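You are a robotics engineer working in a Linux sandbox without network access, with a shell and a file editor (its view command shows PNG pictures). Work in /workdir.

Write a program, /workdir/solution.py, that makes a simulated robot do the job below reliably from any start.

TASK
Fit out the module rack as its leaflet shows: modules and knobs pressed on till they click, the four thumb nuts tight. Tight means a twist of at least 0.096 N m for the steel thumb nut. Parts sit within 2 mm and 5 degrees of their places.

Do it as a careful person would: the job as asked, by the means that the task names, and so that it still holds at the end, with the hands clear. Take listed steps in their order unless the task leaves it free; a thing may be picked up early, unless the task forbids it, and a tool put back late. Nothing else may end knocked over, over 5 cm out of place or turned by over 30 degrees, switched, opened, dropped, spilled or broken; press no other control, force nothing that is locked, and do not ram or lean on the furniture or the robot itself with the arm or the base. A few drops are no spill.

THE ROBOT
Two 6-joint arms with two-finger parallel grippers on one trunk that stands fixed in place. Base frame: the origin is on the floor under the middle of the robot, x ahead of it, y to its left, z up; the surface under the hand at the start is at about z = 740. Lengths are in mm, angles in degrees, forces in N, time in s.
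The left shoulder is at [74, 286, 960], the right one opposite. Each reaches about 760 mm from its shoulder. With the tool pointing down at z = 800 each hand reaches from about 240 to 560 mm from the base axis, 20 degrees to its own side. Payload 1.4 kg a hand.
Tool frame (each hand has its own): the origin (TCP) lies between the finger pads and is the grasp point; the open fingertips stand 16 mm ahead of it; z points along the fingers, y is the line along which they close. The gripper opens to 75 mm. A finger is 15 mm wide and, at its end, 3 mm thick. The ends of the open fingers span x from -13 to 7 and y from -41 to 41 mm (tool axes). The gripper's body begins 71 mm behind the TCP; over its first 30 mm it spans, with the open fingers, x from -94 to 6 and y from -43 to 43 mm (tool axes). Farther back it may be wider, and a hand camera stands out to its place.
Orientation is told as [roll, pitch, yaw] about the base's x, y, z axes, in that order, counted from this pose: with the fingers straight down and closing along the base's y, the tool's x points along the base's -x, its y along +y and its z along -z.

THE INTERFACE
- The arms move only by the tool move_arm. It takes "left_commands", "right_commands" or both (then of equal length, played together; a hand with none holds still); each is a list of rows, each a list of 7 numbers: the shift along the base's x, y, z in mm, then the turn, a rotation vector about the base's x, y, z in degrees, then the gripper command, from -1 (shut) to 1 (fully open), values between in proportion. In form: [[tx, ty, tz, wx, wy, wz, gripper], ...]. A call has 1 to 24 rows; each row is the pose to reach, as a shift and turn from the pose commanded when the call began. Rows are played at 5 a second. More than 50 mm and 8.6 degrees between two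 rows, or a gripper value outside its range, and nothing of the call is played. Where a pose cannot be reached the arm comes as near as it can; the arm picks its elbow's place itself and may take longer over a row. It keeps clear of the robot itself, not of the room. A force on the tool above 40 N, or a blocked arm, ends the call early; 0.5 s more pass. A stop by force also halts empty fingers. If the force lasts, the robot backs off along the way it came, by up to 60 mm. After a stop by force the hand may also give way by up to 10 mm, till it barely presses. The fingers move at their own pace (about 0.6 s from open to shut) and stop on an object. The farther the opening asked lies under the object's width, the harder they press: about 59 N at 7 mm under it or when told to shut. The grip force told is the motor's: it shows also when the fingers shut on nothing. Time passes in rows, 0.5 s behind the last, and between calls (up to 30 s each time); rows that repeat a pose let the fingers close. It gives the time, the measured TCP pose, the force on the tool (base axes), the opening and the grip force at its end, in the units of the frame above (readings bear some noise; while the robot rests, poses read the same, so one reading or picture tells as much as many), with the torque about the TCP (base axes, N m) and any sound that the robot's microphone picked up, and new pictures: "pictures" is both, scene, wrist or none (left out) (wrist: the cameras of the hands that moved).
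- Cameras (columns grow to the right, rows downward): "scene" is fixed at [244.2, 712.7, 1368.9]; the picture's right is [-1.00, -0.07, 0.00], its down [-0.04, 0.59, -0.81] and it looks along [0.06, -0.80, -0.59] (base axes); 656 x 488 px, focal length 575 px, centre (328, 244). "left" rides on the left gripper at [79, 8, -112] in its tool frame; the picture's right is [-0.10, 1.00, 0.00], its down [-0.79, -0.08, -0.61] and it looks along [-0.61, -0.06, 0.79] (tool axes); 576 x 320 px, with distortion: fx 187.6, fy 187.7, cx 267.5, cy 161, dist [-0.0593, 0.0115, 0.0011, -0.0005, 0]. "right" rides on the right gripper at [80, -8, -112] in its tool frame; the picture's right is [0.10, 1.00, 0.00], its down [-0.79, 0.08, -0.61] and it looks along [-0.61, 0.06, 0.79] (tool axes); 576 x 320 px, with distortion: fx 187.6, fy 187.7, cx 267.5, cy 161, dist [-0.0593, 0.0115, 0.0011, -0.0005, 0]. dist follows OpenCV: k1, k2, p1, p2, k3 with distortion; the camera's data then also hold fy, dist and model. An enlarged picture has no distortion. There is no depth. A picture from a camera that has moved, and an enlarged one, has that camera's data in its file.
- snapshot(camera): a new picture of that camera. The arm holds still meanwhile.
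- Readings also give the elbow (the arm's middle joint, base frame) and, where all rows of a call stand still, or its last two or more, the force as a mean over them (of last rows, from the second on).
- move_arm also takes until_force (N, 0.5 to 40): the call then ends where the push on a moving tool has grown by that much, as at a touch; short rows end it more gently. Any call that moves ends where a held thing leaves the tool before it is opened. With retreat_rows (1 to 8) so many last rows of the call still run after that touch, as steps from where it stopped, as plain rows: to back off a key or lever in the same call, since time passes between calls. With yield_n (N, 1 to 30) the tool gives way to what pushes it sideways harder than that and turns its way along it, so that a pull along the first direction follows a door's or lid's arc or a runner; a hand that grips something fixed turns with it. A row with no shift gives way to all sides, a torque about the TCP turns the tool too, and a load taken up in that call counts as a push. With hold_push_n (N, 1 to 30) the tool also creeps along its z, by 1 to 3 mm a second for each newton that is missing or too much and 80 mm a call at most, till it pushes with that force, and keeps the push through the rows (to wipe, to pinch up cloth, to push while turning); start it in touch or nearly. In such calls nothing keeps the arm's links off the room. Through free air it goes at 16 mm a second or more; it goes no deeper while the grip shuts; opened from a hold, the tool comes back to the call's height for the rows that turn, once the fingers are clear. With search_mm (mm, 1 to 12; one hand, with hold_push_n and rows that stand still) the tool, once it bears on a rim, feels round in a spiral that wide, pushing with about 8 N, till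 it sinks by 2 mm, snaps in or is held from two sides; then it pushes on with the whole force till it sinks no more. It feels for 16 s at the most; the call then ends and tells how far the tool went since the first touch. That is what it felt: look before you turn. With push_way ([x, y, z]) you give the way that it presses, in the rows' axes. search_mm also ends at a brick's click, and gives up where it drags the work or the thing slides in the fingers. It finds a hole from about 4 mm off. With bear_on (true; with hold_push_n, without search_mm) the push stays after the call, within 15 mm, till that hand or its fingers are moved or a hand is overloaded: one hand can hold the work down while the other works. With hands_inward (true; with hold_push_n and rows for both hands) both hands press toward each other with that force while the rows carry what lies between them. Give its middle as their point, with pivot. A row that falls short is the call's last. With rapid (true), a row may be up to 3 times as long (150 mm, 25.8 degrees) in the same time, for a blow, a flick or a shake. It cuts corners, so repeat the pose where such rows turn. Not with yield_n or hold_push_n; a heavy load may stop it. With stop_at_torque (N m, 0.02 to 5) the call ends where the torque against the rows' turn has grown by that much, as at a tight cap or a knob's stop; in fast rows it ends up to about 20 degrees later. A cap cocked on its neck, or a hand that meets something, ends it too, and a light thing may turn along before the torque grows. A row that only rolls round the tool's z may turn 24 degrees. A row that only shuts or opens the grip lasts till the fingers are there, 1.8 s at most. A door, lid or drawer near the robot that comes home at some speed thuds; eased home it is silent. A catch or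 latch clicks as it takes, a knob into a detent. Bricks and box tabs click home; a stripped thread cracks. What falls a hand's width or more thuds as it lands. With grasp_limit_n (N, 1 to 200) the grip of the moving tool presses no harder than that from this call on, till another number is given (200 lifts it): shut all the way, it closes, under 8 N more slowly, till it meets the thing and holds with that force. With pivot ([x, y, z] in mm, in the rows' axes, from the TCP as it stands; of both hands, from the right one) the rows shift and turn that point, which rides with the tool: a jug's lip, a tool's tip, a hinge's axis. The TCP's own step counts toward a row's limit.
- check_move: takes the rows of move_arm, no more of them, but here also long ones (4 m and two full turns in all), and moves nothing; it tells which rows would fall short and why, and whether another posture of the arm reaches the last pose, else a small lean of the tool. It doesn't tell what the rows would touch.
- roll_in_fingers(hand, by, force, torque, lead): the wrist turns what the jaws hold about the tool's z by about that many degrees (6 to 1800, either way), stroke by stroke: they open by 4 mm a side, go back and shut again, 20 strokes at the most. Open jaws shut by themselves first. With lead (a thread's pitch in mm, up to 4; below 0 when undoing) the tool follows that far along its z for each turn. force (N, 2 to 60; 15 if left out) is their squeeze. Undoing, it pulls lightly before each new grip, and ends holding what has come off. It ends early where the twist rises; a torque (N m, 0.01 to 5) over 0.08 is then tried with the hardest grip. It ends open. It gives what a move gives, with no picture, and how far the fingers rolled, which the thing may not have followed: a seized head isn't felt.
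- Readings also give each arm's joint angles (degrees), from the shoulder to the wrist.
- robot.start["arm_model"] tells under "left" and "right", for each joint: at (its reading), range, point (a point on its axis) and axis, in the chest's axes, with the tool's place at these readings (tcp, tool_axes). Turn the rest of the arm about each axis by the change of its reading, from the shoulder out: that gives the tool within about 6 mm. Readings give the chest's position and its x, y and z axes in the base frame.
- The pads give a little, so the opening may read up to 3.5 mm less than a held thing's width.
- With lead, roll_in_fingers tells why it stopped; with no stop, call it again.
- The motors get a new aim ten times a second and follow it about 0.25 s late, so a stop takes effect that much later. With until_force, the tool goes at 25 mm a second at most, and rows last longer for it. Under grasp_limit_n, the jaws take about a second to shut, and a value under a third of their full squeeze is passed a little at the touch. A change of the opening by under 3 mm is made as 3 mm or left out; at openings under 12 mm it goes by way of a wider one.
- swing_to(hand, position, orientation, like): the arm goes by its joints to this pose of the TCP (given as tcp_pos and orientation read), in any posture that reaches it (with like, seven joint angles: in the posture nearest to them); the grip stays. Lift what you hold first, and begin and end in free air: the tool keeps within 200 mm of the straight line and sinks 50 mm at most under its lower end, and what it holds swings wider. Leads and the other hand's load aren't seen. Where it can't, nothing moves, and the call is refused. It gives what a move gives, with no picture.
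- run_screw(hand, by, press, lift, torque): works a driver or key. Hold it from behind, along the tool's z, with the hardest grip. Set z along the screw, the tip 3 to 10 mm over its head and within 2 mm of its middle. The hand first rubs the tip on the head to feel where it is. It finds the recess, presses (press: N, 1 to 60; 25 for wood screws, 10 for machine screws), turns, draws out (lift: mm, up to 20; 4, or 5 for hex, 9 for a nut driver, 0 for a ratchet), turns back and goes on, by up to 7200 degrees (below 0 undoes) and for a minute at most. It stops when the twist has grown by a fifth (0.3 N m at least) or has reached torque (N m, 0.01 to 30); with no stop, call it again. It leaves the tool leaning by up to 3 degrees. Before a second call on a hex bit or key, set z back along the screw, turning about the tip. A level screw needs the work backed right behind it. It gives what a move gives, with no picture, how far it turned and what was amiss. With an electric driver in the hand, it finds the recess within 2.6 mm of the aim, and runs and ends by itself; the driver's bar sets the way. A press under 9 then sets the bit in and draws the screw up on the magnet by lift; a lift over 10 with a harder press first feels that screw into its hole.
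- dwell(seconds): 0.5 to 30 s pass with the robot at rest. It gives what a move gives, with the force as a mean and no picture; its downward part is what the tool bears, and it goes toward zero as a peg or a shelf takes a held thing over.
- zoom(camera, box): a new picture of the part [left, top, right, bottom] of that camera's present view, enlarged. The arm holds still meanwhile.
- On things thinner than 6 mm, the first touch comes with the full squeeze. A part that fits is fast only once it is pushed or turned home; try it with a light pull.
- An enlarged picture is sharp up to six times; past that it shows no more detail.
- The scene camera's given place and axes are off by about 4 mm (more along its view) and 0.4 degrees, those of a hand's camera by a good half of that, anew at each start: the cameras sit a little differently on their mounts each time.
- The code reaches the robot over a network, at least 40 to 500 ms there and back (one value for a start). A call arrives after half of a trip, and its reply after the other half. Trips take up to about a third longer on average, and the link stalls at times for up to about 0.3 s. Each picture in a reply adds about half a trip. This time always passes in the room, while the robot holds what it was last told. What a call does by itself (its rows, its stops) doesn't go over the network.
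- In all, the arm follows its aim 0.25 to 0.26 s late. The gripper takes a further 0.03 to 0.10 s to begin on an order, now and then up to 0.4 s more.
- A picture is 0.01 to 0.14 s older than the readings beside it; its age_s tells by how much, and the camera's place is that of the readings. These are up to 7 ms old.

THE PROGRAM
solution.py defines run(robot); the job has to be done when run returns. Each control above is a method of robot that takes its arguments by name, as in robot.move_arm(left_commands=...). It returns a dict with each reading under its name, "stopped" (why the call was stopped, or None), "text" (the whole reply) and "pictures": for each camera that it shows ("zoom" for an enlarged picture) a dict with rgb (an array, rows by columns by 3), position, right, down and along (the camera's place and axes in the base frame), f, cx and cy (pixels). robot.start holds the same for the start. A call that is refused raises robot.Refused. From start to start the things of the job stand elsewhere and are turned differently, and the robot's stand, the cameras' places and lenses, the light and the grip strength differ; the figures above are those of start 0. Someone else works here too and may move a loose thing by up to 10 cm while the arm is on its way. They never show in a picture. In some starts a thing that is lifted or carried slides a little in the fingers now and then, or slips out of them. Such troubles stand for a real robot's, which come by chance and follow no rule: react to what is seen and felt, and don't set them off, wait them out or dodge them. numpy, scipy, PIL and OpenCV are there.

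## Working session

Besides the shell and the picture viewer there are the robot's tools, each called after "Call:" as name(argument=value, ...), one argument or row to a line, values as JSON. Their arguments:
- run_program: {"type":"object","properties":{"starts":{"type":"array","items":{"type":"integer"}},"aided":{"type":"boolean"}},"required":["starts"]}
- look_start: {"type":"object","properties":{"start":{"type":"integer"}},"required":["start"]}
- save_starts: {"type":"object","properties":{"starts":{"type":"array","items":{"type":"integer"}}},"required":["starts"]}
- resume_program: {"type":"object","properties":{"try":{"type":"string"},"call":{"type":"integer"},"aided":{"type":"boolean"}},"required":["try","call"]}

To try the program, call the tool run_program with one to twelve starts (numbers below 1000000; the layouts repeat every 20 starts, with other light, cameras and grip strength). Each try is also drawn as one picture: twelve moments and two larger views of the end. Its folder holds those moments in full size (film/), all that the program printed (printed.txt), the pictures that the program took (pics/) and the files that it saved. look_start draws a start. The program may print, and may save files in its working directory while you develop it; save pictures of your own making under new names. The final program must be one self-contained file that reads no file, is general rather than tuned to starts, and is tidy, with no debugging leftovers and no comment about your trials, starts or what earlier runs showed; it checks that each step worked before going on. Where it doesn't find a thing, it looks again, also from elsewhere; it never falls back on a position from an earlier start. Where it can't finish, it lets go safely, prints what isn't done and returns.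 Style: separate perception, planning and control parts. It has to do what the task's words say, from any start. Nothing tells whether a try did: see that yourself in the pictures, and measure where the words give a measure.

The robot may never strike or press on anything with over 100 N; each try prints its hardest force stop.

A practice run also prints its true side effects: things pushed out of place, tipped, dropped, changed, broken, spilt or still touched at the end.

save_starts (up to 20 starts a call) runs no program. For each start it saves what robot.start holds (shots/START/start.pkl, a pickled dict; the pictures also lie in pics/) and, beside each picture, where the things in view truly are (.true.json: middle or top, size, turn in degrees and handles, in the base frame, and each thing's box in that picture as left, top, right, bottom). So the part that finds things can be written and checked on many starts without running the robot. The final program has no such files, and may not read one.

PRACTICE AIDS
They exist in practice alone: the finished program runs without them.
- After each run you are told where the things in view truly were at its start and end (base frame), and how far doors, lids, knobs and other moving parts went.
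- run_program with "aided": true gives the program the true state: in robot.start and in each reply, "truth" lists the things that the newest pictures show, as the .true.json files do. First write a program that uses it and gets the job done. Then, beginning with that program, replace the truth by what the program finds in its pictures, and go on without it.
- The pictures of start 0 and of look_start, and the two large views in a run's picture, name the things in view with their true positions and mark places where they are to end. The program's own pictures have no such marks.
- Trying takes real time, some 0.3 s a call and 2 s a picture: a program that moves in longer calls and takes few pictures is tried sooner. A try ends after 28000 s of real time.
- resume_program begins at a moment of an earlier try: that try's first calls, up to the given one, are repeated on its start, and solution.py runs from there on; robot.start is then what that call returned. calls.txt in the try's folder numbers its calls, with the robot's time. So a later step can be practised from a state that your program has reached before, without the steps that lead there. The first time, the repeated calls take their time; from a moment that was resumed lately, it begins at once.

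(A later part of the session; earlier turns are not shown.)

```bash
cd /workdir; cat src/p9_job.py
```

```text
# ======================================================================================================
# Control: handling the parts
# ======================================================================================================

def closeness(thing):
    """How many times a picture of a thing between the fingers is enlarged."""
    return 4 if thing.round else 2


def squared_up(thing, grasp):
    """The pose in the tool of a thing that the pads have just centred and squared up."""
    planned, now = grasp.held[:3, :3], thing.local[:3, :3]
    swing = rotvec(turn_onto(planned[:, 2], now[:, 2]) if thing.round else now @ planned.T)[1]
    return pose(carry(thing.local, grasp.centre) * [1, 0, 1], rot(swing * EY) @ planned) @ pose(-grasp.centre)


class Handler:
    """Takes loose parts up and sets them down."""

    HOVER = 26.0

    def __init__(self, world, scout):
        self.world, self.scout = world, scout
        self.grasp, self.origin = None, None        # how the last part was taken up, and from which pose

    def pick(self, thing, grasp):
        world, scout = self.world, self.scout
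        on_thing = inverse(world.pose(thing)) @ grasp.tool

        def tool(height=0.0):
            return shifted(world.pose(thing) @ on_thing, height * EZ)

        arm = scout.use(grasp.hand)
        arm.rise()
        arm.open_to(grasp.opening)
        arm.travel(arm.above(tool()))
        scout.confirm(arm, thing, 3 if thing.round else 2)
        arm.go(tool(self.HOVER))
        scout.confirm(arm, thing, closeness(thing))
        arm.settle(tool(self.HOVER), 2.0, 1)
        scout.album, aim = [], np.zeros(3)
        for rise in (self.HOVER, 10, 10, 10):
            arm.dip(shifted(tool(), aim), rise, 1.0)
            miss = (arm.pose - tool())[:3, 3]
            if np.linalg.norm(miss[:2]) < 2.8 and -3 < miss[2] < 1.8:
                break
            aim = np.clip(aim - 0.7 * miss, -3, 3)
        self.close_on(arm, thing, grasp)
        arm.rise()
        self.check_hold(arm, thing)
        return arm

    def close_on(self, arm, thing, grasp):
        world = self.world
        self.grasp, self.origin = grasp, world.pose(thing)
        arm.work_fingers(0.0, 5)
        if abs(arm.opening - grasp.width) > 3.5:
            thing.misses.append(grasp.tool[:3, :3])
            thing.sure = False
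            arm.work_fingers(grasp.opening)
            raise Setback(f"the fingers did not close on the {thing} as planned")
        world.hand_over(thing, arm.hand)
        local = squared_up(thing, grasp)
        world.put(thing, local, spread((1.0, 0.4, 0.8), (0.7, 1.5, 0.7), local[:3, :3] @ grasp.centre), arm.hand)
        self.scout.look(arm, world.middle(thing), closeness(thing))

    def check_hold(self, arm, thing, point=None, times=None):
        """Looks at a held thing, and at what lies round a point; it has to sit in the fingers much as planned."""
        if arm.opening < self.grasp.width / 2:
            raise Setback(f"the {thing} has slipped out")
        self.scout.track(arm, thing, self.world.middle(thing) if point is None else point, times or closeness(thing))
        planned, now = self.grasp.held, thing.local
        turn = angle_between(planned[:3, 2], now[:3, 2]) if thing.round else np.linalg.norm(twist_to(planned, now)[3:])
        if turn > 12 * DEG or np.linalg.norm(carry(now, self.grasp.centre) - carry(planned, self.grasp.centre)) > 10:
            raise Setback(f"the {thing} has shifted in the fingers")

    def set_down(self, arm, thing, target):
        world = self.world

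        def tool(height=0.0):
            return shifted(target, height * EZ) @ inverse(thing.local)

        arm.travel(arm.above(tool()))
        self.scout.track(arm, thing, (world.middle(thing) + target[:3, 3]) / 2, 2)
        arm.go(tool(16))
        self.scout.track(arm, thing, world.middle(thing), closeness(thing))
        for depth in (3.0, 6.0):
            arm.dip(tool(), 10, depth)
            if (arm.pose - tool())[2, 3] < 2.0:
                break
        arm.work_fingers(arm.opening + RELEASE[False])
        world.hand_over(thing, None)
        thing.sure, thing.misses, self.scout.refuted = False, [], []
        arm.rise()

    def empty_hands(self):
        """After a setback: sets down what is still held, and takes the hands up."""
        world = self.world
        for hand, arm in self.scout.arms.items():
            thing = world.held(hand)
            arm.rise()
            if thing and arm.opening < self.grasp.width / 2:
                world.forget(thing)
                self.scout.album, self.scout.refuted = [], []
            elif thing:
                self.scout.track(arm, thing, world.middle(thing), closeness(thing))
                move = Planner(world, thing, None, hand).aside([self.grasp._replace(held=thing.local)])
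                self.set_down(arm, thing, move.target if move else self.origin)


class HoleOdds:
    """Where a hole may lie round the place at which it is seen, given the landings that missed it."""

    GRID = level_shifts(3.5, 0.35)[:, :2]
    CAPTURE, SCATTER = 0.7, 0.7

    def __init__(self):
        squares = (self.GRID ** 2).sum(1)
        self.odds = np.exp(-0.5 * squares / 0.7 ** 2) + 0.03 * np.exp(-0.5 * squares / 1.8 ** 2)

    def missed(self, landing):
        self.odds *= 1 - 0.7 * np.exp(-(np.linalg.norm(self.GRID - landing, axis=1) / self.CAPTURE) ** 4)

    def best_aim(self):
        squares = ((self.GRID[:, None] - self.GRID) ** 2).sum(2)
        return self.GRID[(np.exp(-0.5 * squares / self.SCATTER ** 2) @ self.odds).argmax()]


class Mounting:
    """Puts one held part on its seat. The arm is too coarse to hit it at once, so it taps till the part sinks in."""

    RISE, DEPTH, TAPS = 6.0, 7.0, 45

    def __init__(self, handler, arm, thing, seat, target):
        self.handler, self.world, self.arm, self.thing, self.seat = handler, handler.world, arm, thing, seat
        turn = self.world.pose(seat.base)[:3, :3].T @ target[:3, :3]
        self.local = seat.local @ pose(R=rots(2, np.arctan2(turn[1, 0], turn[0, 0]) * thing.round))

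    def seated(self):
        return self.world.pose(self.seat.base) @ self.local

    def tool(self, height, offset=(0.0, 0.0)):
        """The pose of the tool that holds the part so high over its seat, and so far beside it."""
        return shifted(self.seated(), (*offset, height)) @ inverse(self.thing.local)

    def gap(self):
        return (self.world.pose(self.thing) - self.seated())[:3, 3]

    def look(self, times=None):
        mouth = self.seated()[:3, 3] + self.seat.entry * EZ
        self.handler.check_hold(self.arm, self.thing, (mouth + self.world.middle(self.thing)) / 2, times)
        if self.seat.base.doubts > 1:
            raise Setback(f"the {self.seat.base} is not where it was last seen")

    def press(self, height, force):
        self.arm.press(self.tool(height), self.seated()[:3, 3] + height * EZ, force)

    def carry_out(self):
        """Leaves the part on its seat; tells whether it clicked home."""
        arm, thing, entry = self.arm, self.thing, self.seat.entry
        arm.travel(arm.above(self.tool(entry)))
        self.look(2)
        arm.go(self.tool(entry + 14))
        self.look()
        arm.go(self.tool(entry + self.RISE))
        self.look()
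        arm.clicked()
        self.tap_in()
        try:
            return thing.kind != "nut" and push_till_click(arm, lambda force: self.press(0.0, force))
        finally:
            height = max(self.gap()[2], 0.0)
            self.world.put(thing, shifted(self.local, height * EZ), spread((0.3, 0.3, 1.5), 0.2), self.seat.base)
            arm.work_fingers(arm.opening + RELEASE[True])

    def find_level(self):
        """The height at which a round part stands on its shaft or stud, felt by setting it down beside the hole."""
        beside = 3.5 * unit(self.arm.pose[:2, 1])
        for offset in (beside, -beside, 1.5 * beside):
            self.arm.dip(self.tool(self.seat.entry, offset), self.RISE, self.DEPTH)
            if 1.8 < np.linalg.norm(self.gap()[:2]) < 7:
                break
        self.world.felt(self.thing, self.seat.base, self.gap()[2] - self.seat.entry + 0.3)
        return self.look_again(self.gap()[2])

    def look_again(self, level):
        """Lifts the part off a level for another look; returns that level as it is then reckoned."""
        self.arm.go(self.tool(level + self.RISE))
        before = self.gap()[2]
        self.look()
        change = self.gap()[2] - before
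        return level + change if abs(change) < 1.5 else level

    def tap_in(self):
        arm, thing = self.arm, self.thing
        levels = [self.find_level() if thing.round else self.seat.entry]
        hole, drift = HoleOdds(), np.zeros(2)
        for tap in range(1, self.TAPS + 1):
            aim, level = hole.best_aim(), np.median(levels[-3:])
            arm.dip(self.tool(level, aim - drift), self.RISE, self.DEPTH if thing.round else 18.0)
            landing, height = self.gap()[:2], self.gap()[2]
            if level - height > (1.5 if thing.round else 6.0) and self.goes_on(level):
                return
            hole.missed(landing)
            drift = np.clip(drift + max(1 / (tap + 1), 0.25) * (landing - aim), -4, 4)
            if not thing.round:
                self.look_again(level)
            elif height > level + 3 or tap % 14 == 0:
                self.look_again(max(height, level))
                levels = [self.find_level()]
            elif tap % 7 == 0:
                levels = [self.look_again(level)]
            elif height > level - 1.5:
                levels.append(height)
        raise Setback(f"the {thing} does not find its seat")

    def goes_on(self, level):
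        """Whether the part, having sunk a little, goes on down under a light push."""
        if self.thing.kind == "module":
            self.arm.go(self.tool(4.0), 6.0, free=False)
            self.press(4.0, 4.0)
            return self.gap()[2] < 7.5
        if self.thing.kind != "nut":
            self.press(level - self.seat.entry + 3.0, 3.0)
            return level - self.gap()[2] > 5.5
        if level - self.gap()[2] < 2.5:
            self.press(level - 3.5, 3.0)
        if level - self.gap()[2] < 2.5:
            return False
        self.start_thread()
        return level - self.gap()[2] > 2.7

    def start_thread(self):
        """Turns a nut that has sunk on its stud, pushing lightly, as far as the hand can."""
        arm, world = self.arm, self.world
        centre, start = pose(world.pose(self.thing)[:3, 3]), self.tool(self.gap()[2], self.gap()[:2])
        tools = centre @ poses_of(0.0, rots(2, -np.arange(6, 151, 6) * DEG)) @ inverse(centre) @ start
        costs = crowded(effort(world, arm.hand, tools, 20), world, terrain_of(world), arm.hand, tools, STROKE_OPENING)
        count = np.argmin(np.append(np.isfinite(costs), False))
        arm.follow([arm.joints_at(shifted(T, -5 * EZ)) for T in tools[:count]], free=False)
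        arm.press(arm.pose, centre[:3, 3], 1.0, 1)


def push_till_click(arm, press):
    """Presses ever harder, short of the force that stops the arm, and takes the load off again."""
    clicked = arm.clicked()
    for force in (9, 15, 20, 25, 29, 33):
        if clicked or np.linalg.norm(arm.reply[f"{arm.hand}_contact_force"]) > 34:
            break
        press(force)
        clicked = arm.clicked()
    press(0)
    return clicked or arm.clicked()


class Finisher:
    """Checks the parts that sit on their seats, and pushes home those that have not clicked."""

    def __init__(self, world, scout):
        self.world, self.scout = world, scout

    def height(self, arm, thing, seat, times):
        """How high a part is seen to sit over its seat."""
        world = self.world
        world.loosen(thing, (0, 0, 0.6), 0)
        if self.scout.look(arm, world.middle(thing), times)[1].get(thing, 1.0) < POOR_MATCH:
            thing.doubts += 1
        return thing.local[2, 3] - seat.local[2, 3]

    def inspect(self, arm, thing, seat, clicked):
        """Takes the hand off a part that it has pressed on, and sees whether that is home."""
        arm.go(shifted(arm.pose, 24 * EZ), 7.0)
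        self.world.loosen(self.world.rack, (0.5, 0.5, 0), (0, 0, 0.2))
        height = self.height(arm, thing, seat, closeness(thing))
        thing.fitted = clicked and not thing.doubts
        if thing.doubts and not clicked:
            self.world.forget(thing)
        return height

    def push(self, thing, seat):
        """Pushes a part home with the shut fingertips."""
        world = self.world
        top = np.array([0.0 if thing.round else HANDLE_X, 0.0, thing.shape.high[2]])
        plan = plan_push(world, thing, carry(world.pose(thing), top))
        if plan is None:
            raise Setback(f"no finger gets at the {thing}")
        arm, on_thing = self.scout.use(plan[0]), inverse(world.pose(thing)) @ plan[1]
        arm.rise()
        arm.open_to(0.0)
        arm.travel(arm.above(plan[1]))
        self.height(arm, thing, seat, 2)
        arm.settle(shifted(world.pose(thing) @ on_thing, 10 * EZ), 1.5, 3)
        arm.dip(world.pose(thing) @ on_thing, 8, 4)
        touch = arm.pose
        clicked = push_till_click(arm, lambda force: arm.press(touch, carry(touch, FINGERTIP_Z * EZ), force))
        arm.open_to(LOOKING_WIDTH)
        if self.inspect(arm, thing, seat, clicked) < 1.0 and thing.found:
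            thing.fitted = True


class Tightening:
    """Turns a nut that sits on its stud, stroke by stroke, till it is tight."""

    GRIP = 30.0             # N, while the nut runs freely
    TWIST = 0.17            # N m, at which the last stroke ends

    def __init__(self, finisher, nut, seat):
        self.finisher, self.world, self.nut, self.seat = finisher, finisher.world, nut, seat
        plan = plan_strokes(self.world, nut, seat)
        if plan is None:
            raise Setback("no hand can turn the thumb nut")
        self.arm, self.on_seat = finisher.scout.use(plan[0]), inverse(self.world.pose(seat.base) @ seat.local) @ plan[1]

    def tools(self, lift=0.0):
        """The tool poses of a stroke round the nut at its present height."""
        return pose(self.world.pose(self.nut)[:3, 3] + lift * EZ, self.world.pose(self.seat.base)[:3, :3]) @ self.on_seat

    def approach(self):
        arm = self.arm
        arm.rise()
        arm.open_to(STROKE_OPENING)
        arm.travel(arm.above(self.tools()[0]))
        arm.go(self.tools(20)[0])
        self.finisher.height(arm, self.nut, self.seat, 4)
        arm.settle(self.tools(20)[0], 2.0, 1)
        arm.go(self.tools()[0], 5.0)

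    def height(self):
        """Brings the open fingers round the nut, and sees how far it still has to go."""
        self.arm.settle(self.tools()[0], 3.0, 2)
        height = self.finisher.height(self.arm, self.nut, self.seat, 5)
        if self.nut.doubts > 3:
            self.world.forget(self.nut)
            raise Setback("the thumb nut is not on its stud")
        return height

    def turn(self, push, rows, **options):
        """Shuts the fingers and turns through one stroke, in so many rows for each of its steps."""
        arm = self.arm
        aside = pose((np.clip((inverse(self.tools()[0]) @ arm.pose)[0, 3], -3, 3), 0, 0))
        path = [arm.joints_at(T @ aside) for T in self.tools(-push)]
        arm.open_to(0.0)
        arm.follow([q for a, b in zip(path, path[1:]) for q in np.linspace(a, b, rows + 1)[1:]], 5, False, **options)

    def turn_back(self):
        self.arm.open_to(STROKE_OPENING)
        self.arm.follow([self.arm.joints_at(T) for T in self.tools()[::-1]], 3, grasp_limit_n=Arm.FULL_GRIP, rapid=True)

    def carry_out(self):
        self.approach()
        sweep, turned = 15.0 * (len(self.on_seat) - 1), 0.0
        while turned < 3600:
            height = self.height()
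            if height < 0.3:
                break
            self.turn(5.0 * (height > 4), 1, grasp_limit_n=self.GRIP, rapid=True)
            self.turn_back()
            turned += sweep
        self.prove()


# ======================================================================================================
# The job
# ======================================================================================================

# The leaflet's steps; each names the parts that it puts on, by kind and by the colour of their module.
STEPS = [[("module", "red"), ("module", "blue")], [("module", "yellow"), ("module", "green")],
         *([(kind, colour) for colour in COLOURS] for kind in ("nut", "large", "small"))]


class Job:
    ROUNDS, TRIES = 2, 9

    def __init__(self, robot):
        start = robot.start
        self.world = World({hand: inverse(tool_reading(start, hand)) @ camera_pose(start["pictures"][hand]) for hand in HANDS})
        self.scout = Scout(self.world, {hand: Arm(robot, self.world, hand) for hand in HANDS})
        self.handler, self.finisher = Handler(self.world, self.scout), Finisher(self.world, self.scout)
        self.scene, self.done = start["pictures"]["scene"], set()

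    def carry_out(self):
        self.scout.prepare(self.scene)
        self.scout.take_stock()
        for step in STEPS:
            for _, item in itertools.product(range(self.ROUNDS), step):
                if item not in self.done and self.fit(*item):
                    self.done.add(item)
            if not self.done.issuperset(step):
                return

    def candidates(self, kind, colour):
        world = self.world
        if kind != "nut":
            return [thing for thing in world.parts if (thing.kind, thing.colour) == (kind, colour)]
        return [nut for nut in world.nuts if nut.parent is not world.rack or abs(nut.local[1, 3] - SLOT_Y[colour]) < 10]

    def fit(self, kind, colour):
        """Works on one part till it is home; tells whether that succeeded."""
        for _ in range(self.TRIES):
            try:
                self.handler.empty_hands()
                if self.world.rack.doubts > 1:
                    self.scout.regain_bearings()
                thing = self.scout.locate(self.candidates(kind, colour))
                self.advance(thing, seat_of(self.world, thing, colour))
                if thing.fitted:
                    return True
            except Setback as setback:
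                print(f"Setback: {setback}.")
        return False

    def advance(self, thing, seat):
        """Makes the next move with a part."""
        world, handler, finisher = self.world, self.handler, self.finisher
        if thing.parent is seat.base:
            return Tightening(finisher, thing, seat).carry_out() if thing.kind == "nut" else finisher.push(thing, seat)
        move = Planner(world, thing, seat, self.scout.hand).next_move()
        if move is None:
            self.make_room(thing, seat)
        elif move.final:
            arm = handler.pick(thing, move.grasp)
            clicked = Mounting(handler, arm, thing, seat, move.target).carry_out()
            finisher.inspect(arm, thing, seat, clicked)
        else:
            handler.set_down(handler.pick(thing, move.grasp), thing, move.target)

    def make_room(self, thing, seat):
        """Moves a neighbour out of the way of a part that no hand can take."""
        world, scout = self.world, self.scout
        neighbour = plan_clearing(world, thing, seat, scout.hand)
        if neighbour is None:
            scout.refuted.append(world.middle(thing))
            world.forget(thing)
            raise Setback(f"no hand can bring the {thing} to its place")
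        keep_clear = Shape().cylinder(0, 0, 110, (0, 40), "any").done(30), pose((*world.middle(thing)[:2], TABLE_Z))
        move = Planner(world, scout.locate([neighbour]), None, scout.hand, keep_clear=[keep_clear]).aside()
        if move is None:
            raise Setback(f"the {neighbour} is in the way of the {thing}")
        self.handler.set_down(self.handler.pick(neighbour, move.grasp), neighbour, move.target)

    def leave(self):
        """Lets go of everything, takes the hands away and tells what is not done."""
        for action in (self.handler.empty_hands, *(arm.park for arm in self.scout.arms.values())):
            try:
                action()
            except Setback as setback:
                print(f"Setback: {setback}.")
        missing = [f"{kind} ({colour})" for step in STEPS for kind, colour in step if (kind, colour) not in self.done]
        print(f"Not done: {', '.join(missing)}." if missing else "The rack is fitted out.")


def run(robot):
    job = Job(robot)
    try:
        job.carry_out()
    except Setback as setback:
        print(f"Setback: {setback}.")
    finally:
        job.leave()
```

```bash
cd /workdir; cat src/p7_arm.py src/p8_scout.py
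```

```text
# ======================================================================================================
# Control: arms and cameras
# ======================================================================================================

class Setback(Exception):
    """A step did not work out; it may be tried anew."""


def tool_reading(reply, hand):
    turn = Rotation.from_euler("xyz", reply[f"{hand}_orientation"], degrees=True).as_matrix()
    return pose(reply[f"{hand}_tcp_pos"], turn @ TOOL_DOWN)


class Arm:
    """Moves one hand to true poses, making up for the arm's errors and for the friction in its joints."""

    FRICTION = np.array([0.3, 0.7, 0.55, 0.45, 0.45, 0.4]) * DEG     # how far a joint trails its command
    STIFFNESS = np.array([80, 80, 80, 10, 10, 10]) * 1e3             # N mm for each radian that it is held back
    WIDEST, FULL_GRIP = 75.0, 200.0

    def __init__(self, robot, world, hand):
        self.robot, self.world, self.hand, self.errors = robot, world, hand, world.errors[hand]
        self.white = None
        self.grip = 1.0
        self.sounds = []
        self.read(robot.start)
        self.aim = self.q.copy()            # the joint angles last commanded
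        self.aim_known = True
        self.slack = np.zeros(6)            # the middle of the range of commands over which each joint sticks

    @property
    def q(self):
        return self.world.joints[self.hand]

    @property
    def pose(self):
        return self.world.pose(self.hand)

    def call(self, name, **arguments):
        try:
            return getattr(self.robot, name)(**arguments)
        except self.robot.Refused as refusal:
            raise Setback(f"{name} was refused: {refusal}") from refusal

    def read(self, reply):
        self.reply, self.opening = reply, reply[f"{self.hand}_opening"]
        self.sounds.append(str(reply.get("heard") or ""))
        self.note(tool_reading(reply, self.hand))

    def note(self, reading):
        q = joints_for(self.hand, reading)
        if np.isnan(q).any():
            told = np.array(self.reply[f"{self.hand}_joint angles"]) - [0, 0, 0, 90, 0, 90, 0]
            q = told[[0, 1, 3, 4, 5, 6]] * [-SIDE[self.hand], 1, 1, 1, SIDE[self.hand], -SIDE[self.hand]] * DEG
        self.world.arm_moved(self.hand, q)

    def clicked(self):
        """Whether something has clicked home since this was last asked."""
        sounds, self.sounds = " ".join(self.sounds), []
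        return "snap" in sounds or "click" in sounds

    def send(self, aims, **options):
        """Plays joint commands as rows."""
        pace = 3.0 if options.get("rapid") else 1.35
        aims = [q for a, b in zip([self.aim, *aims], aims) for q in joint_steps(self.hand, [a, b], pace) or [b]]
        for first in range(0, len(aims), 24):
            origin, batch = forward(self.hand, self.aim), aims[first:first + 24]
            twists = [twist_to(origin, forward(self.hand, q)) for q in batch]
            rows = [[float(v) for v in (*twist[:3], *twist[3:] / DEG, self.grip)] for twist in twists]
            self.read(self.call("move_arm", **{f"{self.hand}_commands": rows}, **options))
            trouble = self.reply["stopped"] or next((self.reply[key] for key in self.reply if "reach" in key), None)
            if trouble:
                self.aim, self.aim_known = self.q + self.slack, False
                raise Setback(f"the {self.hand} arm stopped: {trouble}")
            self.aim = batch[-1]

    def regain_aim(self):
        """After a stop the commanded pose is unknown; a swing to where the hand is makes it known again."""
        q = np.clip(self.q, JOINT_LOW, JOINT_HIGH)
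        T = forward(self.hand, q)
        turn = Rotation.from_matrix(T[:3, :3] @ TOOL_DOWN.T).as_euler("xyz", degrees=True)
        with contextlib.suppress(Setback):
            self.read(self.call("swing_to", hand=self.hand, position=T[:3, 3].tolist(), orientation=turn.tolist(),
                                like=self.reply[f"{self.hand}_joint angles"]))
            self.aim, self.aim_known, self.slack = q, True, np.zeros(6)

    def leads(self, path):
        """The commands that make the joints follow a path of readings in spite of their friction."""
        lead, aims = np.clip(self.aim - self.q - self.slack, -self.FRICTION, self.FRICTION), []
        for before, q in zip([self.q, *path], path):
            lead = np.clip(lead + 4 * (q - before), -self.FRICTION, self.FRICTION)
            aims.append(q + self.slack + lead)
        return aims

    def follow(self, path, wait=0, free=True, **options):
        """Goes along a path of readings, after some rows of rest. In free air it learns how the joints trail."""
        if len(path) == 0:
            return
        before, aims = self.q, self.leads(path)
        self.send([self.aim] * wait + aims + aims[-1:], **options)
        if free:
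            moved = (np.abs(self.q - before) > 0.08 * DEG) & (np.abs(aims[-1] - path[-1] - self.slack) > 0.99 * self.FRICTION)
            slack, trail = self.slack + 0.5 * moved * (path[-1] - self.q), self.aim - self.q
            self.slack = np.clip(np.clip(slack, trail - 1.4 * self.FRICTION, trail + 1.4 * self.FRICTION), -4 * DEG, 4 * DEG)

    def joints_at(self, T):
        q = self.errors.joints(T, self.world.sense[self.hand])
        if joint_room(q) < -2 * DEG:
            raise Setback(f"the {self.hand} arm does not reach that pose")
        return q

    def line(self, start, T, pace):
        """Readings along the straight line between two true poses, pace mm a row."""
        twist = twist_to(start, T)
        count = int(np.ceil(max(np.linalg.norm(twist[:3]) / pace, np.linalg.norm(twist[3:]) / (3 * DEG), 1)))
        return [self.joints_at(nudged(start, twist * k / count)) for k in range(1, count + 1)]

    def go(self, T, pace=10.0, free=True):
        self.follow(self.line(self.pose, T, pace), free=free)

    def settle(self, T, within, tries):
        """Goes to a pose again as long as it is missed by more than so many mm."""
        for _ in range(tries):
            if np.linalg.norm((self.pose - T)[:3, 3]) > within:
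                self.go(T)

    def dip(self, T, rise, depth):
        """Lifts the hand to rise above a pose and lets it down gently, at most to depth below it."""
        top = shifted(T, rise * EZ)
        up = self.line(self.pose, top, 8.0)
        self.follow(up + up[-1:] + self.line(top, shifted(T, -depth * EZ), 3.5), free=False)

    def press(self, T, point, force, rows=3):
        """Pushes down at a point with about so many N, while something keeps the tool near a pose."""
        reach = lever(point - T[:3, 3]) @ jacobian(self.hand, self.joints_at(T))
        goal = self.joints_at(T) + self.slack - force * reach[2] * (1 / self.STIFFNESS + self.errors.values[ArmErrors.FLEX] / 1000)
        self.send([*np.linspace(self.aim, goal, rows + 1)[1:], goal])

    def points(self):
        """Points on the hand and on what it holds."""
        held, width = self.world.held(self.hand), max(self.opening, (self.grip + 1) / 2 * self.WIDEST)
        return np.vstack([hand_points(self.world.mount(self.hand), width), *([carry(held.local, held.shape.skin)] if held else [])])

    def above(self, T):
        """The pose straight over another from which the hand can travel, or the highest that the arm reaches."""
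        lift = terrain_of(self.world).lift_needed(T[None], self.points())[0]
        for height in np.linspace(max(lift, 0), 0, 12):
            if joint_room(self.errors.joints(shifted(T, height * EZ))) > 0:
                break
        return shifted(T, height * EZ)

    def rise(self):
        top = self.above(self.pose)
        if top[2, 3] > self.pose[2, 3] + 8:
            start = shifted(self.pose, min(20, top[2, 3] - self.pose[2, 3]) * EZ)
            self.follow(self.line(self.pose, start, 7.0) + self.line(start, top, 20.0))
        if not self.aim_known:
            self.regain_aim()

    def travel(self, T):
        """Goes to a true pose over everything in the way."""
        self.travel_by_joints(self.joints_at(T))

    def travel_by_joints(self, goal):
        self.rise()
        self.follow(plan_way(self.errors, terrain_of(self.world), self.q, goal, self.points()))

    def park(self):
        goal = PARKED * [SIDE[self.hand], 1, 1, 1, 1, 1]
        if np.abs(goal - self.q).max() > 5 * DEG:
            self.travel_by_joints(goal)

    def open_to(self, width):
        """Sets the opening that the fingers take from the next row on."""
        self.grip = float(np.clip(2 * width / self.WIDEST - 1, -1, 1))

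    def work_fingers(self, width, rows=4):
        self.open_to(width)
        self.send([self.aim] * rows, grasp_limit_n=self.FULL_GRIP)

    def snapshot(self):
        data = self.call("snapshot", camera=self.hand)["pictures"][self.hand]
        if self.white is None:
            self.white = white_of(data["rgb"])
        return self.take_in(data)

    def zoom(self, towards, times):
        """An enlarged picture round a direction, given as tangents of angles from the camera's axis."""
        lens = self.robot.start["pictures"][self.hand]
        size = np.array(lens["rgb"].shape[1::-1])
        half = size / (2 * times)
        middle = np.clip([lens["cx"], lens["cy"]] + lens["f"] * towards * (1 - 0.05 * min(towards @ towards, 2)),
                         half, size - half)
        box = [int(v) for v in (*middle - half, *middle + half)]
        return self.take_in(self.call("zoom", camera=self.hand, box=box)["pictures"]["zoom"])

    def take_in(self, data):
        self.note(camera_pose(data) @ inverse(self.world.mounts[self.hand]))
        picture = Picture(data, self.white)
        picture.T, picture.hand = self.world.camera(self.hand), (hand_shape(self.opening), self.pose)
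        return picture


# ======================================================================================================
# Control: looking for things
# ======================================================================================================

class Scout:
    """Leads the hands' cameras to where they find the things, and keeps the estimates fresh."""

    OVERLOOKS = [(370, 90, -15, 12), (400, 170, -40, 15), (330, 20, -35, 18), (420, 120, 15, 15)]     # x, y, yaw, tilt
    HINT, LIKELY, CERTAIN = 0.27, 0.42, 0.55        # shares of a thing's edges that have to be found

    def __init__(self, world, arms):
        self.world, self.arms, self.hand = world, arms, HANDS[0]
        self.rng = np.random.default_rng(0)
        self.album = []                 # survey pictures, taken since anything was last moved
        self.refuted = []               # places that looked like a part from afar, but not from close by

    def use(self, hand):
        """Clears the bench of the other arm."""
        for other, arm in self.arms.items():
            if other != hand:
                arm.park()
        self.hand = hand
        return self.arms[hand]

    def observe(self, arm, picture):
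        scores = self.world.observe(picture, arm.hand, arm.opening)
        for thing, score in scores.items():
            if picture.f > 1.2 * np.linalg.norm(self.world.middle(thing) - picture.eye):
                thing.doubts = thing.doubts + 1 if score < 0.7 * POOR_MATCH else 0
        return scores

    def look(self, arm, point, times):
        """Takes in an enlarged picture round a point; returns it, and how well the things in it matched."""
        local = carry(inverse(self.world.camera(arm.hand)), point)
        picture = arm.zoom(local[:2] / local[2], times)
        return picture, self.observe(arm, picture)

    def viewpoints(self, hand, centre, low, high, count=2500):
        return Viewpoints(self.world, terrain_of(self.world), hand, centre + low, centre + high, count, self.rng)

    def best_viewpoint(self, centre, low, high, rate):
        """Of the poses with a camera in a box, the one that is rated best: its hand and pose."""
        options = [(0.0, None, None)]
        for hand in HANDS:
            views = self.viewpoints(hand, centre, low, high)
            if len(views.poses):
                rating = rate(views) * views.nearness * (1.0 if hand == self.hand else 0.65)
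                options.append((rating.max(), hand, views.poses[rating.argmax()]))
        return max(options, key=lambda option: option[0])[1:]

    def go_to_look(self, hand, T):
        arm = self.use(hand)
        arm.rise()
        arm.open_to(LOOKING_WIDTH)
        arm.travel(T)
        return arm

    # ---- Tying the arms to the room

    def prepare(self, scene):
        world = self.world
        for picture in self.overviews(scene):
            fit = find_rack(world, picture)
            if fit and fit.score > self.LIKELY:
                break
        else:
            raise Setback("the rack is not to be seen")
        world.site = pose((*fit.T[:2, 3], BOARD_Z), rots(2, np.arctan2(fit.T[1, 0], fit.T[0, 0])))
        world.put(world.rack, world.site, spread((40, 40, 0.1), (0.05, 0.05, 8)))
        for hand in HANDS:
            self.calibrate(hand, 4)
            world.site = world.pose(world.rack)
        world.anchor(world.board)

    def overviews(self, scene):
        """Pictures in which to look for the rack: that of the fixed camera first, then wide ones from the hands."""
        picture = Picture(scene, white_of(scene["rgb"]))
        picture.hand = STAND, np.eye(4)
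        yield picture
        for hand, (x, y, yaw, tilt) in itertools.product(HANDS, self.OVERLOOKS):
            side = SIDE[hand]
            yield self.go_to_look(hand, pose((x, y * side, 1010), tool_axes(yaw * side * DEG, tilt * DEG))).snapshot()

    def calibrate(self, hand, count):
        """Looks at the rack from so many postures, which ties this arm's readings to the room."""
        sighted = 0
        for _ in range(count + 5):
            sighted += self.sight_rack(self.go_to_look(hand, self.telling_view(hand)))
            if sighted == count:
                return
        raise Setback(f"the {hand} hand does not see the rack")

    def telling_view(self, hand):
        """Of some poses from which the whole rack is seen, the one in which the arm's errors are least known."""
        world, rack = self.world, self.world.pose(self.world.rack)
        views = self.viewpoints(hand, rack[:3, 3], [-280, -300, 230], [120, 300, 350], 4000)
        corners = carry(rack, [(x, y, STUD_TOP) for x in (-70, 70) for y in (-98, 98)])
        usable = np.argsort(-np.minimum(views.worth(corners, WIDE_WINDOW).min(1), 0.25), kind="stable")[:25]
        rates = np.zeros((len(usable), 6, len(world.P)))
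        for rate, q, T in zip(rates, views.joints[usable], views.poses[usable]):
            rate[:, world.arm_slot[hand]] = lever(rack[:3, 3] - T[:3, 3]) @ world.errors[hand].rate(q, 0.0)
        rates = (rates - world.rate(world.rack)) * np.repeat([1, 150], 3)[:, None]
        return views.poses[usable[((rates @ world.P) * rates).sum((1, 2)).argmax()]]

    def sight_rack(self, arm):
        """Finds the rack afresh in a wide picture; tells whether it was there."""
        world, wide = self.world, arm.snapshot()
        for near in (world.pose(world.rack), None):
            fit = find_rack(world, wide, near)
            if fit and fit.score > self.CERTAIN:
                break
        else:
            return False
        world.seen_at(arm.hand, world.rack, inverse(wide.T) @ fit.T, 4 * fit.covariance + spread(1, 0.3))
        self.observe(arm, wide)
        if not world.board.found:
            guess = world.pose(world.rack) @ pose((-60, 0, 0))
            level = best_guesses(world.board.shape, [guess], world.solids(), [wide], 40, 1)[0]
            world.put(world.board, level, spread((5, 5, 0.1), (0.05, 0.05, 1)))
        self.look(arm, world.middle(world.rack), 2)
        return True

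    def regain_bearings(self):
        """Allows for a rack that has moved and for arms that are not where they are thought to be."""
        self.world.loosen(self.world.rack, (30, 30, 0), (0, 0, 8))
        for hand in HANDS:
            self.world.doubt_arm(hand)
            self.calibrate(hand, 3)

    # ---- Searching

    def take_stock(self):
        """Finds all the parts, so that no hand runs into one; what is not plain from afar is looked at closely."""
        parts = self.world.parts
        for views in ((8, 12), (0, 4), (0, 3)):
            self.search(parts, len(parts), views)
            for thing in parts:
                if thing.found and not thing.sure and thing.score < (0.8 if thing.kind == "nut" else 0.65):
                    self.examine(thing)

    def search(self, wanted, count, views):
        """Surveys the bench, least seen places first, till so many of the wanted things are found."""
        world, unread, tried = self.world, list(self.album), []
        for taken in itertools.count():
            for picture in self.album[-1:]:
                self.spot_modules(picture)
            done = taken == views[1]
            while unread and (done or all(module.found for module in world.modules.values())):
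                self.spot_small_parts(unread.pop(), tried)
            if done or (taken >= views[0] and sum(thing.found for thing in wanted) >= count):
                return
            picture = self.survey([thing for thing in wanted if not thing.found])
            self.album.append(picture)
            unread.append(picture)

    def survey(self, missing):
        """Takes the picture that best shows the places where the missing things may still be."""
        world, terrain = self.world, terrain_of(self.world)
        x, y = (np.arange(low + 12, high - 5, 20) for low, high in SEARCH_AREA.T)
        places = carry(world.site, [(a, b, 0) for a in x for b in y])
        places[:, 2] = world.floor(places) + 8
        places = places[terrain.at(places) < places[:, 2] + 12]
        odds = np.ones(len(places))
        for thing in missing:
            if thing.last_place is not None:
                odds += 30 * np.exp(-(np.linalg.norm((places - thing.last_place)[:, :2], axis=1) / 110) ** 4)
        for picture in self.album:
            odds *= 1 - 0.97 * np.minimum(1.3 * terrain.shown(picture, places), 1)
        hand, T = self.best_viewpoint(world.site[:3, 3], [-280, -380, 190], [160, 380, 330],
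                                      lambda views: views.worth(places, SURVEY_WINDOW) @ odds)
        if hand is None:
            raise Setback("no hand gets to a place from which to search")
        arm = self.go_to_look(hand, T)
        picture = arm.zoom(SURVEY_WINDOW.mean(0), 2)
        self.observe(arm, picture)
        return picture

    def spot_modules(self, picture):
        """A patch of a module's colour that does not show enough of it gets a look of its own."""
        world = self.world
        for module in world.modules.values():
            place = None if module.found else module_spot(world, picture, module.colour)
            if place is None or self.is_refuted(place, 20) or self.accept(Verdict(world, [module], place, [picture], 35), self.LIKELY):
                continue
            closer = self.view_of(place, 70, 2, [])
            again = module_spot(world, closer, module.colour) if closer else None
            if again is None or not self.accept(Verdict(world, [module], again, [closer], 40), self.LIKELY):
                self.refuted.append(place)

    def spot_small_parts(self, picture, tried):
        world = self.world
        for _, place, colours in sorted(small_spots(world, picture), key=lambda spot: -spot[0] - 5 * bool(spot[2]))[:14]:
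            things = [knob for knob in world.knobs if knob.colour in colours]
            things = things or [min(world.nuts, key=lambda nut: nut.score + nut.sure)]
            things = [thing for thing in things if not thing.sure]
            if things and not self.is_refuted(place, 10) and sum(np.linalg.norm(place - spot) < 9 for spot in tried) < 3:
                tried.append(place)
                verdict = Verdict(world, things, place, self.album, 8)
                if verdict.score and verdict.merit > verdict.thing.score:
                    self.accept(verdict, self.HINT if colours else self.LIKELY)

    def is_refuted(self, place, within):
        return any(np.linalg.norm((place - spot)[:2]) < within for spot in self.refuted)

    def accept(self, verdict, least):
        """Takes a thing to lie as the verdict says, if it matches well enough and nothing else lies there."""
        world = self.world
        if verdict.score <= least:
            return False
        thing, middle = verdict.thing, carry(verdict.fit.T, verdict.thing.shape.middle)
        rivals = [other for other in world.parts
                  if other.loose and other is not thing and np.linalg.norm(world.middle(other) - middle) < 12]
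        if any(other.sure or other.score > verdict.merit - 0.05 for other in rivals):
            return False
        for other in rivals:
            world.forget(other)
        world.put(thing, verdict.fit.T, verdict.fit.covariance + spread((1.2, 1.2, 0), (0, 0, 0.5)))
        thing.score = verdict.merit
        return True

    def view_of(self, place, radius, times, earlier):
        """A close picture of a place, from another side than the earlier ones; None if no camera gets there."""
        def rate(views):
            rays = unit(views.eyes - place)
            rating = views.worth(place + level_shifts(radius, radius), CLOSE_WINDOW).mean(1) ** 2
            rating *= 1 - 0.9 * np.maximum(rays[:, 2] - 0.7, 0)
            for picture in earlier:
                rating *= np.minimum(np.linalg.norm(rays - unit(picture.eye - place), axis=1), 1.0)
            return rating / np.linalg.norm(views.eyes - place, axis=1)

        hand, T = self.best_viewpoint(place, [-230, -230, 150], [200, 230, 270], rate)
        return self.look(self.go_to_look(hand, T), place, times)[0] if hand else None

    def examine(self, thing):
        """Looks closely at where a thing is thought to lie, from more sides till it is clear what lies there and how."""
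        world, place, pictures = self.world, self.world.middle(thing), []
        rivals = [other for other in world.knobs if other.colour == thing.colour and not other.sure and thing.round]
        world.forget(thing)
        for count in range(1, 5):
            picture = self.view_of(place, 6, 4, pictures) if thing.round else self.view_of(place, 45, 2, pictures)
            if picture is None:
                break
            pictures.append(picture)
            verdict = Verdict(world, rivals or [thing], place, pictures, 12 if thing.round else 25)
            clear = verdict.lead > (0.1, 0.07, 0.055, 0.03)[count - 1]
            if clear and self.accept(verdict, self.CERTAIN - (0.015 if thing.kind == "nut" else 0.04) * (count - 1)):
                verdict.thing.sure = True
                return
            if verdict.score < 0.15 + 0.07 * count:
                break
        self.refuted.append(place)
        self.album = [picture for picture in self.album if not picture.holds(picture.project(place)[0])]

    def locate(self, things):
        """One of these things, once it is known where and how it lies, and where the modules are."""
        world, modules = self.world, list(self.world.modules.values())
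        for _ in range(10):
            for thing in world.parts:
                if thing.loose and thing.doubts > 1:
                    self.examine(thing)
            if not all(module.found for module in modules):
                self.search(modules, len(modules), (0, 6))
            if not any(thing.found for thing in things):
                self.search(things, 1, (0, 10))
            found = [thing for thing in things if thing.found]
            if not found:
                self.album, self.refuted = [], []
                raise Setback(f"the {things[0]} is not to be seen")
            thing = max(found, key=lambda thing: world.middle(thing)[1] + 1000 * thing.sure + 2000 * (not thing.loose))
            if thing.sure:
                return thing
            self.examine(thing)
        raise Setback(f"the {things[0]} cannot be told from other things")

    # ---- Keeping track

    def confirm(self, arm, thing, times):
        """Refines the place of a loose thing from over it, and makes sure that it and the modules have not moved."""
        world = self.world
        world.loosen(thing, (0.7, 0.7, 0), (0, 0, 0.7))
        if self.look(arm, world.middle(thing), times)[1].get(thing, 1.0) < POOR_MATCH:
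            thing.sure = False
            raise Setback(f"the {thing} is not as it was last seen")
        if any(module.loose and module.doubts > 1 for module in world.modules.values()):
            raise Setback("a module is not where it was last seen")

    def track(self, arm, thing, point, times):
        """Refines the pose of a held thing, which may have slid, and of what is to be seen round a point."""
        world = self.world
        world.loosen(thing, (0.1, 0.1, 0.7), 0.4)
        picture, scores = self.look(arm, point, times)
        if scores.get(thing, 0.0) < self.CERTAIN:
            fit = find_held(world, thing, picture)
            if fit and fit.score > max(scores.get(thing, 0.0) + 0.08, self.LIKELY):
                world.put(thing, inverse(arm.pose) @ fit.T, spread(0.3, 0.7), arm.hand)
                world.loosen(thing, (0.3, 0.3, 2), 1)
                scores = self.observe(arm, picture)
        return scores
```

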